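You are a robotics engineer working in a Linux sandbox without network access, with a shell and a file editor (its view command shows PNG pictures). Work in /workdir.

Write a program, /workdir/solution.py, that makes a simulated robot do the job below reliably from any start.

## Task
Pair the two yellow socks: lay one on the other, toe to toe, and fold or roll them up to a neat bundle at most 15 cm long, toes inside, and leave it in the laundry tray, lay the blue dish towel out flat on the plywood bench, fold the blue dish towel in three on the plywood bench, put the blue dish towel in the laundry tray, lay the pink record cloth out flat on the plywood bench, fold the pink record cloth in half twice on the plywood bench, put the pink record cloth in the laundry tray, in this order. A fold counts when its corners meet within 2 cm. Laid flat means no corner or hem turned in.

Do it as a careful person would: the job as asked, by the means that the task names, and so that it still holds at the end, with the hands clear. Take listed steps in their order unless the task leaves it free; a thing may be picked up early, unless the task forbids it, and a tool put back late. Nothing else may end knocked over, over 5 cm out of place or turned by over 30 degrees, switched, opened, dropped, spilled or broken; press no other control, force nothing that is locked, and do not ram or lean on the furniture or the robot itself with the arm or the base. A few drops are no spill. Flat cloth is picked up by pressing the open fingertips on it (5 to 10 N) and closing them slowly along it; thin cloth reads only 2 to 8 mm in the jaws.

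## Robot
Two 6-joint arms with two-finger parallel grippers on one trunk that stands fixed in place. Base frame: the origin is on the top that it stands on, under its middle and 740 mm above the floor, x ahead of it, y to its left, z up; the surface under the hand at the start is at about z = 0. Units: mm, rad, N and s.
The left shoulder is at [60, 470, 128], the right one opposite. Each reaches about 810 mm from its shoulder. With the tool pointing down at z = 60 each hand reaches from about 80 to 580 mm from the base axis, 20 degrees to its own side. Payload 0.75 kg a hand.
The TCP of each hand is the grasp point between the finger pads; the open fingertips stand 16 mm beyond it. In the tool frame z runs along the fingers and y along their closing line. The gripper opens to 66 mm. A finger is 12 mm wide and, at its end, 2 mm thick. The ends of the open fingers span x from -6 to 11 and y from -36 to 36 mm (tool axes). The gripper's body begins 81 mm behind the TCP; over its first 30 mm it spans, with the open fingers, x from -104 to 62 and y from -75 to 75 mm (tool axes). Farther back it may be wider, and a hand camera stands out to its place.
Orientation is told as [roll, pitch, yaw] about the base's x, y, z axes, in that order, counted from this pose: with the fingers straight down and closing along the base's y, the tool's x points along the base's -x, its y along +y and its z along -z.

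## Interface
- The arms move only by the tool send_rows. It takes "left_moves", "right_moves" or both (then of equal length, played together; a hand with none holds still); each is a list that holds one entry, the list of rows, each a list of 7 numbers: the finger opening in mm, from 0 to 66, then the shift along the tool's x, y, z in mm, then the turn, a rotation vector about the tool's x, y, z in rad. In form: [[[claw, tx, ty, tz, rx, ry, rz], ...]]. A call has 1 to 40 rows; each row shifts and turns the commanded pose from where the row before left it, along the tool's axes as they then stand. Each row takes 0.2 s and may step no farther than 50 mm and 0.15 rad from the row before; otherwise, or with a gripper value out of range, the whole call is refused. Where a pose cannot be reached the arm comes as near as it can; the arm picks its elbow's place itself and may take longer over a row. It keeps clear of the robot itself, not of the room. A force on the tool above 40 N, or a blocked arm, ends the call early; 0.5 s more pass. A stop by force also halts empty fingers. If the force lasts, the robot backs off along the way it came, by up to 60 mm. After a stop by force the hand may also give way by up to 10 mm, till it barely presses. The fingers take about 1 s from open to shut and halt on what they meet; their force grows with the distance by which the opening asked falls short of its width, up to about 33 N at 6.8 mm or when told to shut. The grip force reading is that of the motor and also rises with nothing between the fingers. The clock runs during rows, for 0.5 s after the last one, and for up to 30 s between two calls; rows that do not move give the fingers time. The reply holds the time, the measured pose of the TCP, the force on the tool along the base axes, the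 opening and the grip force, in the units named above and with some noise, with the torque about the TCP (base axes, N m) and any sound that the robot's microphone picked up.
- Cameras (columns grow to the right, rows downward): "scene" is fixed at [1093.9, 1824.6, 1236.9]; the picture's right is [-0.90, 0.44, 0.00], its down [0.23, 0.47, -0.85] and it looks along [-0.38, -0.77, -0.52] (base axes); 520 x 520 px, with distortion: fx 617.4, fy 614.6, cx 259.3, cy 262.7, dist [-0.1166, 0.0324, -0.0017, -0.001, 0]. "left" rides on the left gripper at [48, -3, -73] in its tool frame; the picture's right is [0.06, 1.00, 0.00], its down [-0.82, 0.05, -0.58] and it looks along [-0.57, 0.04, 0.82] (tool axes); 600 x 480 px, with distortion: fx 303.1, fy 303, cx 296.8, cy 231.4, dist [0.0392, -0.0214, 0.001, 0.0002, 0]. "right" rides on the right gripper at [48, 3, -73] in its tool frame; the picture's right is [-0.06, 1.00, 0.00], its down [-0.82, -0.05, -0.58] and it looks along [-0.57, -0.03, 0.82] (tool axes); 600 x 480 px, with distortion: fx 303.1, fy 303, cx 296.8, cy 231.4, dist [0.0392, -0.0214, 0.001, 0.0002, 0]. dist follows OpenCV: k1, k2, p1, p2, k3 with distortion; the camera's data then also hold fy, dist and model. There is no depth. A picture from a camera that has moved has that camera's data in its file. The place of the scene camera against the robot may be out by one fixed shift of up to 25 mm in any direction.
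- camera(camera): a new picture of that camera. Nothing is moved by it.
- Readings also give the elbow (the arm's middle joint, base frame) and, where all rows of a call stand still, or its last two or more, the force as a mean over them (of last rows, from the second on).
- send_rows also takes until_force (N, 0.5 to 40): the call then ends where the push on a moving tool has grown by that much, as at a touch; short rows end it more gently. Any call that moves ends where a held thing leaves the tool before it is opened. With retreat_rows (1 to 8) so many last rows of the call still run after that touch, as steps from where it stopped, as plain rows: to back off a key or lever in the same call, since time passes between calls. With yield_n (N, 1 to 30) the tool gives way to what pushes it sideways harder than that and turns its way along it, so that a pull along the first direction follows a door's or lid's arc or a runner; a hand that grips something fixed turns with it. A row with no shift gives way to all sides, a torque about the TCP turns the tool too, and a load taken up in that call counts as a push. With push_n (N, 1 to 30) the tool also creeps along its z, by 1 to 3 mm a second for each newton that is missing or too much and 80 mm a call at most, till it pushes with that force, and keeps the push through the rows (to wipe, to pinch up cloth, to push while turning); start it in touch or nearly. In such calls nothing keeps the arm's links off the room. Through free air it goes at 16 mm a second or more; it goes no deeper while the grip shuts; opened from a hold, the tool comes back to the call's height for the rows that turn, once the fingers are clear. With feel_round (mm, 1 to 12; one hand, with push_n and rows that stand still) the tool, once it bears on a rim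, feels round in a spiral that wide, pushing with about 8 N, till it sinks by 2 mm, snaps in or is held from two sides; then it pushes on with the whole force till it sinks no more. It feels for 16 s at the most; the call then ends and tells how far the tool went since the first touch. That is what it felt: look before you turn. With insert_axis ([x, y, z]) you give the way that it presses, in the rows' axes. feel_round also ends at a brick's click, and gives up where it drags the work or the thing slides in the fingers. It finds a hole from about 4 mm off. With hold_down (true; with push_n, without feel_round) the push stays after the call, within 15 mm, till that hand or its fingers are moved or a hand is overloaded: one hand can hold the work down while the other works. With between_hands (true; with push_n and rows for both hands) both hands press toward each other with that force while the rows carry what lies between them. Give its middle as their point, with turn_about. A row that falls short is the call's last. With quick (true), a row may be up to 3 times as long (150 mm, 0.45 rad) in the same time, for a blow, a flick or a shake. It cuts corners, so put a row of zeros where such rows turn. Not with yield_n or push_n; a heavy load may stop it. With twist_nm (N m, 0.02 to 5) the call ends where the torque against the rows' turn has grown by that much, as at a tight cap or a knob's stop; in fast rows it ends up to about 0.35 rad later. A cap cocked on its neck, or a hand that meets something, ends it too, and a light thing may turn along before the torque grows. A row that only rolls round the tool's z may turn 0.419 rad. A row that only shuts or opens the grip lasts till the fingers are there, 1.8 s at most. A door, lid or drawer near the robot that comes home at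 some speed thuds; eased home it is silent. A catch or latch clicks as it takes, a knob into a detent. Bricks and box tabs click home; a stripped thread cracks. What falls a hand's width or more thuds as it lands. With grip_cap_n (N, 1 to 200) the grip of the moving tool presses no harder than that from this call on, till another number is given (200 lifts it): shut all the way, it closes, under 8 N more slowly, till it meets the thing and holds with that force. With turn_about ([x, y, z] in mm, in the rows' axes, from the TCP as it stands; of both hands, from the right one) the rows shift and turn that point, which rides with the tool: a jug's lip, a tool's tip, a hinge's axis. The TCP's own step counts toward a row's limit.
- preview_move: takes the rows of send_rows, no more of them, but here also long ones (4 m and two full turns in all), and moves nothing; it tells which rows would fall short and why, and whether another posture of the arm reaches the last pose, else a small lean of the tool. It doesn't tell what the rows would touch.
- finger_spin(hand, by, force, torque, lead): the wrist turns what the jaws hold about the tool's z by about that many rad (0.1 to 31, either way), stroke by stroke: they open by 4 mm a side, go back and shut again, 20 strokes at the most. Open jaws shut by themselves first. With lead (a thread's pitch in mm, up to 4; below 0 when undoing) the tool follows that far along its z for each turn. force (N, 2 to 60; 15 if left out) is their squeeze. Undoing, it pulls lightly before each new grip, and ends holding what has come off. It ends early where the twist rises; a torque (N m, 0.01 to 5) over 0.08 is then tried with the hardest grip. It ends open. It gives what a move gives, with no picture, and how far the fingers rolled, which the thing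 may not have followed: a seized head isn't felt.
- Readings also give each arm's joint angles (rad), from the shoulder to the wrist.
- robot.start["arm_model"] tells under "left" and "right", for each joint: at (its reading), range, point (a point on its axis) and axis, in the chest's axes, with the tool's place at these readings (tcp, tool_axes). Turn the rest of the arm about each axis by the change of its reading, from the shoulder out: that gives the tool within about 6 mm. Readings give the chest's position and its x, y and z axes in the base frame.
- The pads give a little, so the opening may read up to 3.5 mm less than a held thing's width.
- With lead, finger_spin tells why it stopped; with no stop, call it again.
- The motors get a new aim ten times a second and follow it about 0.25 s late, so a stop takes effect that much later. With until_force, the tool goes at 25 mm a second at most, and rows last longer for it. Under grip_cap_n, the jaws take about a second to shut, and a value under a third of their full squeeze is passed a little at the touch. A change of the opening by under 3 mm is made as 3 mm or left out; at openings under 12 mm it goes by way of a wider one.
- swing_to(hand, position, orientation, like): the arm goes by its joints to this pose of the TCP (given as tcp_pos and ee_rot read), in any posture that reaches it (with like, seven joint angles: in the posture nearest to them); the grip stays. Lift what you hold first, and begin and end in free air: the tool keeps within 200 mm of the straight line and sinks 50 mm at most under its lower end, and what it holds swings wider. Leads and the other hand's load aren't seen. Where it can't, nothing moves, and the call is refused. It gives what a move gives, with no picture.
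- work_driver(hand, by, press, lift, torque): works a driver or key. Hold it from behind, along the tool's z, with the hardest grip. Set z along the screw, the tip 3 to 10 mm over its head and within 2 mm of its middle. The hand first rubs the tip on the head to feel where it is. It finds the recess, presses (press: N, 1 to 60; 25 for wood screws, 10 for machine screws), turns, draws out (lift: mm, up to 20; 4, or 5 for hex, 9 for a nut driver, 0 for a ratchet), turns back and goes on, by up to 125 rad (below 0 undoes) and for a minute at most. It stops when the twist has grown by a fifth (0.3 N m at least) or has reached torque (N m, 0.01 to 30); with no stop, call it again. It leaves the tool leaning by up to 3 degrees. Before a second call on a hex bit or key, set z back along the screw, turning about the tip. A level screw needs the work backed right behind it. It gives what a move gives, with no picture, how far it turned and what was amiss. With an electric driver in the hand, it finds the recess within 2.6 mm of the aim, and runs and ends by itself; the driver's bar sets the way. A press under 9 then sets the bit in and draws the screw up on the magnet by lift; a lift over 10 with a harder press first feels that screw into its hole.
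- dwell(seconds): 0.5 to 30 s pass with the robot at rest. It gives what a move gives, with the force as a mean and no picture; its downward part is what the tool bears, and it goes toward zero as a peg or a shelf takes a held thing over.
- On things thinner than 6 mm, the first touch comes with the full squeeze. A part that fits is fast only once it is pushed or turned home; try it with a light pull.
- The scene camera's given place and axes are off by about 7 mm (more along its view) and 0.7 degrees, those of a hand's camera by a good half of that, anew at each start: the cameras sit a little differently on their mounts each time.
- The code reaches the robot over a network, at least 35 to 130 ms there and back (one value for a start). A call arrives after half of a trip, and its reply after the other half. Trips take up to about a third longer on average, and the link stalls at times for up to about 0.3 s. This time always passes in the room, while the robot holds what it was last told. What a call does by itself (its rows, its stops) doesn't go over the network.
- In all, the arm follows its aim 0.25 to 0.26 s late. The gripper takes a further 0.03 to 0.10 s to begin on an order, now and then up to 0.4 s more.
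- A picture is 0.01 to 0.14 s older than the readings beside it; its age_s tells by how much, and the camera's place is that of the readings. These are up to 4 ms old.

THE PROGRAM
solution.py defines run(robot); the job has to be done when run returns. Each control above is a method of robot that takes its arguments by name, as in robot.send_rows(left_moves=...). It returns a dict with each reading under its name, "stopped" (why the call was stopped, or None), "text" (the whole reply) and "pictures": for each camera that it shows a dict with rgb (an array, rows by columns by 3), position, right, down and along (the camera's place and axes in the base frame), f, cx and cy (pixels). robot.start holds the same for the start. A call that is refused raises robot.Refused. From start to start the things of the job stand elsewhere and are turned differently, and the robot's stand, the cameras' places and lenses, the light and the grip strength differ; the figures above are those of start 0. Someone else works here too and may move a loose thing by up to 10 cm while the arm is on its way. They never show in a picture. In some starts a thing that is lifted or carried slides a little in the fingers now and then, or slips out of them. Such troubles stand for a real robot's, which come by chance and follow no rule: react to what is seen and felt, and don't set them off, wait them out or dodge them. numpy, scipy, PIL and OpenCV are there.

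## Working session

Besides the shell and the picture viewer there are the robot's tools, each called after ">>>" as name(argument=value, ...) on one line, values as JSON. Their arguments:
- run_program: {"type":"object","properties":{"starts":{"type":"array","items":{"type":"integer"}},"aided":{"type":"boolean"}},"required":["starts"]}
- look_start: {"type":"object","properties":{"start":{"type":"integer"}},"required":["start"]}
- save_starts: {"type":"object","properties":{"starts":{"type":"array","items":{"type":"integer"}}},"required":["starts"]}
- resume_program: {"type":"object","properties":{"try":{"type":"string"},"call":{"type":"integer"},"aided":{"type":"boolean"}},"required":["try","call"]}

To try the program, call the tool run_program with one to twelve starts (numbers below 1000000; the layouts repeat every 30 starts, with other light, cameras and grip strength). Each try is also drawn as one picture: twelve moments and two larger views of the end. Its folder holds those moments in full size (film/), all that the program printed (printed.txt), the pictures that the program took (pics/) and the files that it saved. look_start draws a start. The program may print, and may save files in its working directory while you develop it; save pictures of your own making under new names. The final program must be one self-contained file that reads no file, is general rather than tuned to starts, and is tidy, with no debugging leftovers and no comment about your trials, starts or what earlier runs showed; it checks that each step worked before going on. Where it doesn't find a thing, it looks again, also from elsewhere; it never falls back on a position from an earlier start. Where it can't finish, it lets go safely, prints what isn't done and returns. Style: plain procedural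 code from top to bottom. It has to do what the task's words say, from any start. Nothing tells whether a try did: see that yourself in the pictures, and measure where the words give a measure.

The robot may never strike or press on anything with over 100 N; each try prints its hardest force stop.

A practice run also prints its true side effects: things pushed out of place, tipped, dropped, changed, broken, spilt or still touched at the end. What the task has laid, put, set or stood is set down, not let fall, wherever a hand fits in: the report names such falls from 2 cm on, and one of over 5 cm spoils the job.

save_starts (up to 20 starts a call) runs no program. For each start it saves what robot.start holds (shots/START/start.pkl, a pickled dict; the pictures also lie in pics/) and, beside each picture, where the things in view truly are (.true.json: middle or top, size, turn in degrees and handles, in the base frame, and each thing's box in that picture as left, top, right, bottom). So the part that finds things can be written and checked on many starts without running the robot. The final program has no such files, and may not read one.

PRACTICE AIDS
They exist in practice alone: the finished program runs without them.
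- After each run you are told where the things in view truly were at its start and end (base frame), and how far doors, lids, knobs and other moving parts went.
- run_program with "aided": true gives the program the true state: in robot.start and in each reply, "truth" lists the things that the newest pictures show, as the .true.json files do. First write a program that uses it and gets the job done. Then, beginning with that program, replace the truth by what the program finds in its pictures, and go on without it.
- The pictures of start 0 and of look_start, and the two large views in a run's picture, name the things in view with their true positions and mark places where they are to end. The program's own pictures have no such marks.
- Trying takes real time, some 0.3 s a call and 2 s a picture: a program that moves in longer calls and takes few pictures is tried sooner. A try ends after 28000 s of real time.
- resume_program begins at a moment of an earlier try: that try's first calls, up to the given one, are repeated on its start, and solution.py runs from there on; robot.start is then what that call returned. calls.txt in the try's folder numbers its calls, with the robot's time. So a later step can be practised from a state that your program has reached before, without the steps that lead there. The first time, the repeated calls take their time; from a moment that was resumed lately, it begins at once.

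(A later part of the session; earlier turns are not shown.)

View /workdir/pics/v.png

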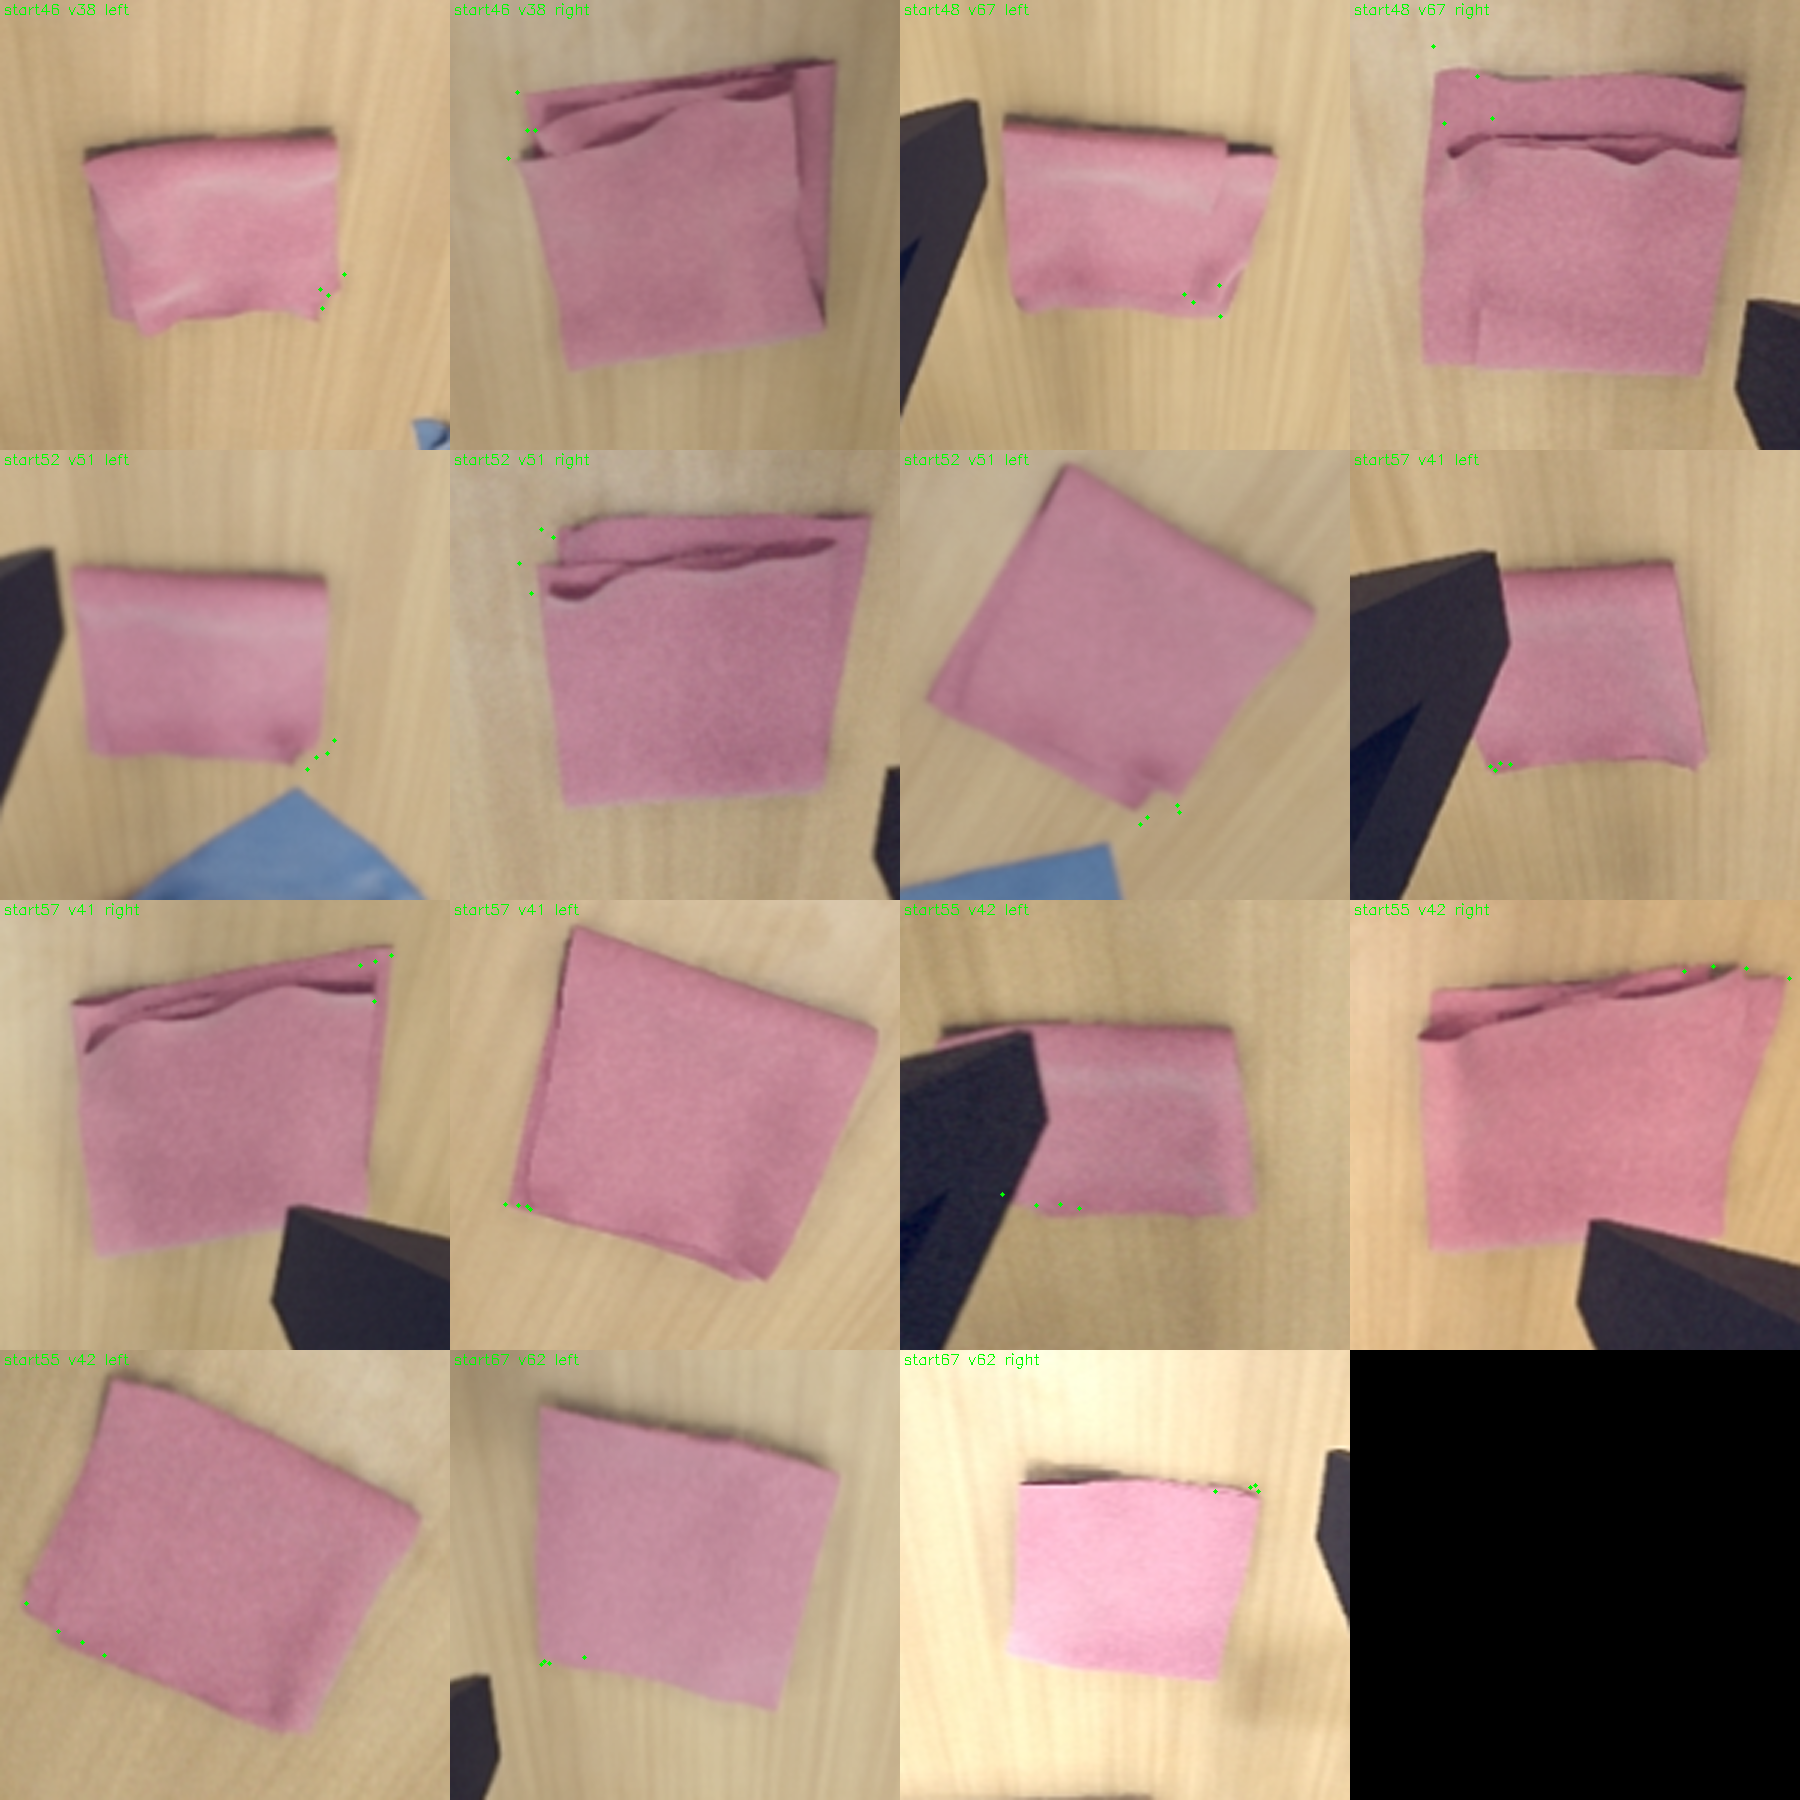

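```bash
cd /workdir/dev; wc -l *.py; cat a_arm.py b_cam.py
```

```text
   254 a_arm.py
   139 b_cam.py
   196 b_cam2.py
    94 ba.py
    37 base0.py
    98 base1.py
    16 build.py
   490 c_hand.py
    68 cal2.py
    16 crop.py
   214 d_see.py
    51 dry.py
   259 e_cloth.py
   237 f_sock.py
    27 fl.py
    23 g_run.py
    11 mont.py
    25 mos.py
    27 off.py
   157 old_c_hand.py
   839 old_x4_solution.py
    26 ov.py
     9 ov2.py
     6 pk.py
    28 r1.py
    24 r2.py
    20 r3.py
    17 seq.py
    23 t1.py
    10 t10.py
    20 t11.py
    22 t12.py
    12 t13.py
    19 t14.py
    12 t15.py
    17 t16.py
    15 t17.py
    16 t18.py
    16 t19.py
    18 t2.py
    11 t20.py
    41 t21.py
    12 t22.py
    13 t3.py
    18 t4.py
    33 t5.py
    12 t6.py
    15 t7.py
    16 t8.py
    18 t9.py
    23 tips.py
    22 views.py
    29 x1.py
     2 x10.py
    39 x2.py
   104 x3.py
   151 x4.py
    19 x5.py
    16 x6.py
    15 x7.py
     8 x8.py
    26 x9.py
    51 x_common.py
    32 z_dev.py
  4334 total
from itertools import permutations, product

import numpy as np
import cv2
from scipy import ndimage
from scipy.spatial.transform import Rotation

# ---------------------------------------------------------------- the arms

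HANDS = ('left', 'right')
SIDE = {'left': 1.0, 'right': -1.0}
UPPER_ARM, ELBOW_BEND, FOREARM, HAND = 305.94, 0.1974, 300.0, 199.7
DOWN = np.diag([-1.0, 1.0, -1.0])
TIP = np.array([3.0, 0.0, 16.0])
OPEN = 66.0

S = {}


class GiveUp(Exception):
    """A step cannot be finished."""


def vec(*values):
    return np.array(values, float)


def norm(v):
    return float(np.linalg.norm(v))


def unit(v):
    return np.asarray(v, float) / (norm(v) + 1e-9)


def heading(angle):
    return vec(np.cos(angle), np.sin(angle))


def angle_of(v):
    return float(np.arctan2(v[1], v[0]))


def across(v):
    return vec(-v[1], v[0])


def cross(a, b):
    return a[..., 0] * b[..., 1] - a[..., 1] * b[..., 0]


def wrap(angle):
    return (angle + np.pi) % (2 * np.pi) - np.pi


def turned(v, angle):
    return rot_z(angle)[:2, :2] @ v


def rot_z(a):
    c, s = np.cos(a), np.sin(a)
    return np.array([[c, -s, 0], [s, c, 0], [0, 0, 1.0]])


def rot_y(a):
    c, s = np.cos(a), np.sin(a)
    return np.array([[c, 0, s], [0, 1.0, 0], [-s, 0, c]])


def rot_vec(v):
    return cv2.Rodrigues(np.asarray(v, float))[0]


def forward(hand, q):
    """Place and axes of the TCP for six joint angles."""
    turn = rot_z(q[0])
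    fore = turn @ rot_y(q[1] + q[2])
    axes = fore @ rot_z(q[3]) @ rot_y(q[4]) @ rot_z(q[5])
    upper = (turn @ rot_y(q[1] + ELBOW_BEND))[:, 2]
    return S['shoulder'][hand] + UPPER_ARM * upper + FOREARM * fore[:, 2] + HAND * axes[:, 2], axes


def inverse(hand, tcp, axes):
    """Joint angles for a TCP pose, or None where the wrist is out of reach."""
    w = tcp - HAND * axes[:, 2] - S['shoulder'][hand]
    d = norm(w)
    if not 100 < d < UPPER_ARM + FOREARM - 2:
        return None
    turn, slope = np.arctan2(w[1], w[0]), np.arctan2(np.hypot(w[0], w[1]), w[2])
    lift = slope - np.arccos((UPPER_ARM ** 2 + d * d - FOREARM ** 2) / (2 * UPPER_ARM * d)) - ELBOW_BEND
    fore = slope + np.arccos((FOREARM ** 2 + d * d - UPPER_ARM ** 2) / (2 * FOREARM * d))
    m = (rot_z(turn) @ rot_y(fore)).T @ axes
    return vec(turn, lift, fore - lift, np.arctan2(m[1, 2], m[0, 2]),
               np.arccos(np.clip(m[2, 2], -1, 1)), np.arctan2(m[2, 1], -m[2, 0]))


def joint_readings(hand):
    q = np.array(S['last'][hand + '_joint angles'], float)[[0, 1, 3, 4, 5, 6]]
    q[[0, 3, 5]] *= -SIDE[hand]
    return q


def read_pose(hand):
    last = S['last']
    return vec(*last[hand + '_tcp_pos']), Rotation.from_euler('xyz', last[hand + '_ee_rot']).as_matrix() @ DOWN


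# A pose is [x, y, z, yaw, lean x, lean y]: where the fingertips are, which way the hand's camera
# faces, and how far (rad) the fingers tilt from straight down toward +x and +y.

def pose(xy, z, yaw, lean=(0, 0)):
    return vec(xy[0], xy[1], z, yaw, lean[0], lean[1])


def raised(p, z):
    return pose(p, z, p[3], p[4:])


def shifted(p, by):
    return pose(p[:2] + by, p[2], p[3], p[4:])


def frame_of(p):
    axes = rot_vec([p[5], -p[4], 0]) @ rot_z(p[3]) @ DOWN
    return p[:3] - axes @ TIP, axes


def backed(p, by):
    """A pose drawn back along the fingers."""
    return p - np.r_[by * frame_of(p)[1][:, 2], 0, 0, 0]


def pose_of(hand, tcp, axes):
    z = axes[:, 2]
    lean = unit(z[:2]) * np.arccos(np.clip(-z[2], -1, 1))
    level = rot_vec([lean[1], -lean[0], 0]).T @ axes
    tip = tcp + axes @ TIP
    out = bearing(hand, tip)
    return pose(tip, tip[2], out + wrap(angle_of(-level[:, 0]) - out), lean)


def bearing(hand, xy):
    """The direction from a hand's shoulder to a place."""
    return angle_of(np.asarray(xy[:2]) - S['shoulder'][hand][:2])


def distance(hand, xy):
    return norm(np.asarray(xy[:2]) - S['shoulder'][hand][:2])


def motor_angles(hand, p):
    """What the motors must read for the fingertips to be truly at a pose; None if they cannot."""
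    q = inverse(hand, *frame_of(p))
    if q is None:
        return None
    q = q - S['error'][hand][:6]
    fits = -1.7 < q[1] < 1.2 and 0.45 < q[2] < 3.0 and abs(q[3]) < 1.6 and 0.15 < q[4] < 2.16 and abs(q[5]) < 3.02
    return q if fits else None


def within_reach(hand, p, way, most=1.5):
    """The pose with as little further lean along `way` as brings it in reach, or None."""
    for extra in np.arange(0, most, 0.03):
        trial = p + np.r_[0, 0, 0, 0, way * extra]
        if motor_angles(hand, trial) is not None:
            return trial
    return None


def where(hand):
    """The true pose of the fingertips, from the motors and the calibration."""
    return pose_of(hand, *forward(hand, joint_readings(hand) + S['error'][hand][:6]))


def motor_frame(hand, p):
    """What the TCP must read for the fingertips to be at a pose, leaning more or turning less if need be; else None."""
    out = bearing(hand, p)
    for way in (1, -1):
        for limit in (2.9, 2.6, 2.3):
            near = within_reach(hand, pose(p, p[2], out + np.clip(p[3] - out, -limit, limit), p[4:]), way * heading(out))
            if near is not None:
                return forward(hand, motor_angles(hand, near))
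    return None


def step_between(a, b):
    return np.r_[a[1].T @ (b[0] - a[0]), cv2.Rodrigues(a[1].T @ b[1])[0].ravel()]


def split(a, b, parts):
    """The step from one frame to another, as so many rows."""
    turn = step_between(a, b)[3:] / parts
    frames = [(a[0] + (b[0] - a[0]) * k / parts, a[1] @ rot_vec(turn * k)) for k in range(parts + 1)]
    return [step_between(u, v) for u, v in zip(frames, frames[1:])]


def move(*legs, **options):
    """Plays legs one after the other; returns False if they are out of reach or the robot stopped on the way.

    A leg is a dict: under a hand's name its next pose, 'grip' the openings by hand,
    'speed' in mm/s and 'rows' the least number of rows.
    """
    hands = [h for h in HANDS if any(h in leg or h in leg.get('grip', {}) for leg in legs)]
    if any(leg.get('speed', 0) > 245 for leg in legs):
        options['quick'] = True
    longest, widest = (148, 0.44) if 'quick' in options else (49, 0.147)
    rows = {h: [] for h in hands}
    aim, sent, grip = dict(S['aim']), dict(S['sent']), dict(S['grip'])
    for leg in legs:
        goal = {h: leg.get(h, aim[h]) for h in hands}
        opening = {h: leg.get('grip', {}).get(h, grip[h]) for h in hands}
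        way = max(norm(goal[h][:3] - aim[h][:3]) for h in hands)
        turn = max(norm(goal[h][3:] - aim[h][3:]) for h in hands)
        count = int(max(leg.get('rows', 1), np.ceil(way / (0.2 * leg.get('speed', 230))), np.ceil(1.1 * turn / widest)))
        for share in np.arange(1, count + 1) / count:
            frame = {h: motor_frame(h, aim[h] + share * (goal[h] - aim[h])) if h in leg else sent[h] for h in hands}
            if None in frame.values():
                log('RES unreachable', aim, goal)  #DEV
                return False
            steps = [step_between(sent[h], frame[h]) for h in hands]
            parts = 1 + int(max(max(norm(s[:3]) / longest, norm(s[3:]) / widest) for s in steps))
            for h in hands:
                width = grip[h] + share * (opening[h] - grip[h])
                rows[h] += [np.round(np.r_[width, s], 6).tolist() for s in split(sent[h], frame[h], parts)]
                sent[h] = frame[h]
        aim.update(goal)
        grip.update(opening)
    for first in range(0, len(rows[hands[0]]), 40):
        S['last'] = S['robot'].send_rows(**{h + '_moves': [rows[h][first:first + 40]] for h in hands}, **options)
        trace_move(hands, sent, len(rows[hands[0]]))  #DEV
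        if S['last']['stopped'] or 'out of reach' in S['last']['text']:
            for h in hands:
                take_stock(h, 0 in (S['grip'][h], grip[h]))
            return False
    S['aim'], S['sent'], S['grip'] = aim, sent, grip
    return True


def take_stock(hand, told_to_shut=False):
    """Starts the bookkeeping of commands anew from the readings."""
    S['aim'][hand], S['sent'][hand] = where(hand), read_pose(hand)
    opening = S['last'][hand + '_opening']
    S['grip'][hand] = 0.0 if told_to_shut and opening < 24 else float(np.clip(opening, 0.1, OPEN))


def begin(robot):
    S.clear()
    S.update(robot=robot, last=robot.start, aim={}, sent={}, grip={}, doubted=False,
             floor=dict.fromkeys(HANDS, 2.0), roll=dict.fromkeys(HANDS, 0.0), error={h: np.zeros(12) for h in HANDS})
    chest = vec(*robot.start['chest position'])
    S['shoulder'] = {h: chest + robot.start['arm_model'][h]['point'][1] for h in HANDS}
    for hand in HANDS:
        take_stock(hand)


# ---------------------------------------------------------------- the hand cameras

FINGER_CORNERS = np.array([[8.1, -33.5, 16], [8.1, 33.5, 16]])
FINGER_OUTLINES = [[[0, 212], [200, 150], [212, 210], [100, 480], [0, 480]],
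                   [[600, 212], [380, 150], [368, 210], [465, 480], [600, 480]]]


def snap(hand):
    """A picture from a hand, with the joint angles and the camera's mount."""
    data = S['robot'].camera(camera=hand)
    trace_snap(hand, data)  #DEV
    data = data['pictures'][hand]
    tcp, axes = read_pose(hand)
    q = inverse(hand, tcp, axes)
    return dict(hand=hand, rgb=np.array(data['rgb']), q=joint_readings(hand) if q is None else q,
                lens=np.array([[data['f'], 0, data['cx']], [0, data['fy'], data['cy']], [0, 0, 1]]),
                dist=np.array(data['dist'], float), seat=axes.T @ (vec(*data['position']) - tcp),
                facing=axes.T @ np.array([data['right'], data['down'], data['along']], float).T)


def camera_pose(pic, error=None):
    """True place and axes of a picture's camera. The error: six joint offsets, mount shift, mount turn."""
    error = S['error'][pic['hand']] if error is None else error
    tcp, axes = forward(pic['hand'], pic['q'] + error[:6])
    return tcp + axes @ (pic['seat'] + error[6:9]), axes @ rot_vec(error[9:]) @ pic['facing']


def rays(pic, pixels):
    flat = cv2.undistortPoints(np.asarray(pixels, float).reshape(-1, 1, 2), pic['lens'], pic['dist'])[:, 0]
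    flat = np.c_[flat, np.ones(len(flat))]
    return flat / np.linalg.norm(flat, axis=1)[:, None]


def project(pic, points):
    """Pixels of points in the base frame; far outside the picture for points that are not in view."""
    place, axes = camera_pose(pic)
    local = (np.asarray(points, np.float32) - place.astype(np.float32)) @ axes.astype(np.float32)
    depth = np.maximum(local[..., 2], 1)
    x, y = local[..., 0] / depth, local[..., 1] / depth
    k1, k2, p1, p2, k3 = (float(v) for v in pic['dist'])
    r = np.minimum(x * x + y * y, 2.5)
    gain = 1 + r * (k1 + r * (k2 + r * k3))
    u = (x * gain + 2 * p1 * x * y + p2 * (r + 2 * x * x)) * float(pic['lens'][0, 0]) + float(pic['lens'][0, 2])
    v = (y * gain + 2 * p2 * x * y + p1 * (r + 2 * y * y)) * float(pic['lens'][1, 1]) + float(pic['lens'][1, 2])
    return np.where(r < 2.5, u, -99).astype(np.float32), np.where(r < 2.5, v, -99).astype(np.float32)


def find_fingers(pics):
    """The corners of the open fingertips, and the pixels that the fingers leave free."""
    grey = np.sort([cv2.GaussianBlur(cv2.cvtColor(p['rgb'], cv2.COLOR_RGB2GRAY), (0, 0), 0.7) for p in pics], 0)[-2]
    free = np.full(grey.shape, 255, np.uint8)
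    corners = []
    for sign, left, outline in ((1, 140, FINGER_OUTLINES[0]), (-1, 350, FINGER_OUTLINES[1])):
        window = grey[140:240, left:left + 100]
        y, x = np.nonzero(window < cv2.threshold(window, 0, 255, cv2.THRESH_OTSU)[0])
        best = np.argsort(sign * x - 1.5 * y)[-3:]
        corners.append([x[best].mean() + left, y[best].mean() + 140])
        cv2.fillPoly(free, [np.array(outline)], 0)
    return np.array(corners), free


def matched_rays(pics):
    """Pairs of rays to the same feature, for every two pictures."""
    sift = cv2.SIFT_create(1000, contrastThreshold=0.02)
    found = []
    for pic in pics:
        grey = (255 * (cv2.cvtColor(pic['rgb'], cv2.COLOR_RGB2GRAY) / 255) ** 0.6).astype(np.uint8)
        keys, marks = sift.detectAndCompute(cv2.GaussianBlur(grey, (0, 0), 0.6), S['free'][pic['hand']])
        found.append((rays(pic, [k.pt for k in keys]), np.sqrt(marks / marks.sum(1)[:, None])) if len(keys) > 9 else None)
    pairs = []
    for i, a in enumerate(found):
        for j, b in enumerate(found[:i]):
            if a is None or b is None:
                continue
            likeness = a[1] @ b[1].T
            best = likeness.argmax(1)
            top = 1 - np.partition(likeness, -2, axis=1)[:, -2:]
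            good = np.nonzero((top[:, 1] < 0.6 * top[:, 0]) & (likeness.argmax(0)[best] == np.arange(len(best))))[0]
            if len(good) >= 5:
                good = good[::1 + len(good) // 50]
                pairs.append((i, j, a[0][good], b[0][best[good]]))
    return pairs


def calibrate(pics):
    """Finds the joint offsets and camera mounts under which the pictures agree with each other."""
    corners = {}
    S['free'] = {}
    for hand in HANDS:
        corners[hand], S['free'][hand] = find_fingers([p for p in pics if p['hand'] == hand])
    pairs = matched_rays(pics)
    spread = np.r_[np.tile([0.03, 0.005, 0.005, 0.04, 0.035, 0.05] + [4] * 3 + [0.005] * 3, 2), [0.0015] * 6 * len(pics)]
    x = np.zeros(len(spread))
    for sweep in range(12):
        scale = max(0.7, 12 * 0.65 ** sweep)
        normal, slope = np.diag(1 / spread ** 2), x / spread ** 2
        cameras, chains = [], []
        for i, pic in enumerate(pics):
            first, own = 12 * HANDS.index(pic['hand']), slice(24 + 6 * i, 30 + 6 * i)
            error = x[first:first + 12] + np.r_[x[own], np.zeros(6)]
            place, axes = camera_pose(pic, error)
            chain = np.zeros((6, len(x)))
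            for k, nudge in enumerate(np.eye(12) * 1e-5):
                moved, tilted = camera_pose(pic, error + nudge)
                chain[:, first + k] = np.r_[moved - place, (tilted @ axes.T)[[2, 0, 1], [1, 2, 0]]] / 1e-5
            chain[:, own] = chain[:, first:first + 6]
            cameras.append((place, axes))
            chains.append(chain)
        for i, j, a, b in pairs:
            a, b, base = a @ cameras[i][1].T, b @ cameras[j][1].T, cameras[j][0] - cameras[i][0]
            way = unit(base)
            na, nb = np.cross(way, a), np.cross(b, way)
            size = np.sqrt((na * na + nb * nb).sum(1) + 1e-9)[:, None] / pics[i]['lens'][0, 0]
            skew = np.cross(a, b) / size
            miss = skew @ way
            shift = (skew - miss[:, None] * way) / norm(base)
            part = np.c_[-shift, np.cross(a, nb) / size, shift, np.cross(b, na) / size]
            weight = 1 / (scale * (1 + (miss / scale) ** 2)) ** 2
            chain = np.vstack([chains[i], chains[j]])
            normal += chain.T @ (part.T @ (part * weight[:, None])) @ chain
            slope += chain.T @ (part.T @ (weight * miss))
        for n, hand in enumerate(HANDS):
            pic, mount = next(p for p in pics if p['hand'] == hand), slice(12 * n + 6, 12 * n + 12)
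            miss = finger_miss(pic, corners[hand], x[mount])
            part = np.array([finger_miss(pic, corners[hand], x[mount] + d) - miss for d in np.eye(6) * 1e-5]).T / 1e-5
            normal[mount, mount] += part.T @ part
            slope[mount] += part.T @ miss
        x -= np.linalg.solve(normal, slope)
    for n, hand in enumerate(HANDS):
        S['error'][hand] = x[12 * n:12 * n + 12]
        S['aim'][hand] = where(hand)


def finger_miss(pic, corners, mount):
    seen = rays(pic, corners)
    due = (FINGER_CORNERS - pic['seat'] - mount[:3]) @ rot_vec(mount[3:]) @ pic['facing']
    return (due[:, :2] / due[:, 2:] - seen[:, :2] / seen[:, 2:]).ravel() * 200
```

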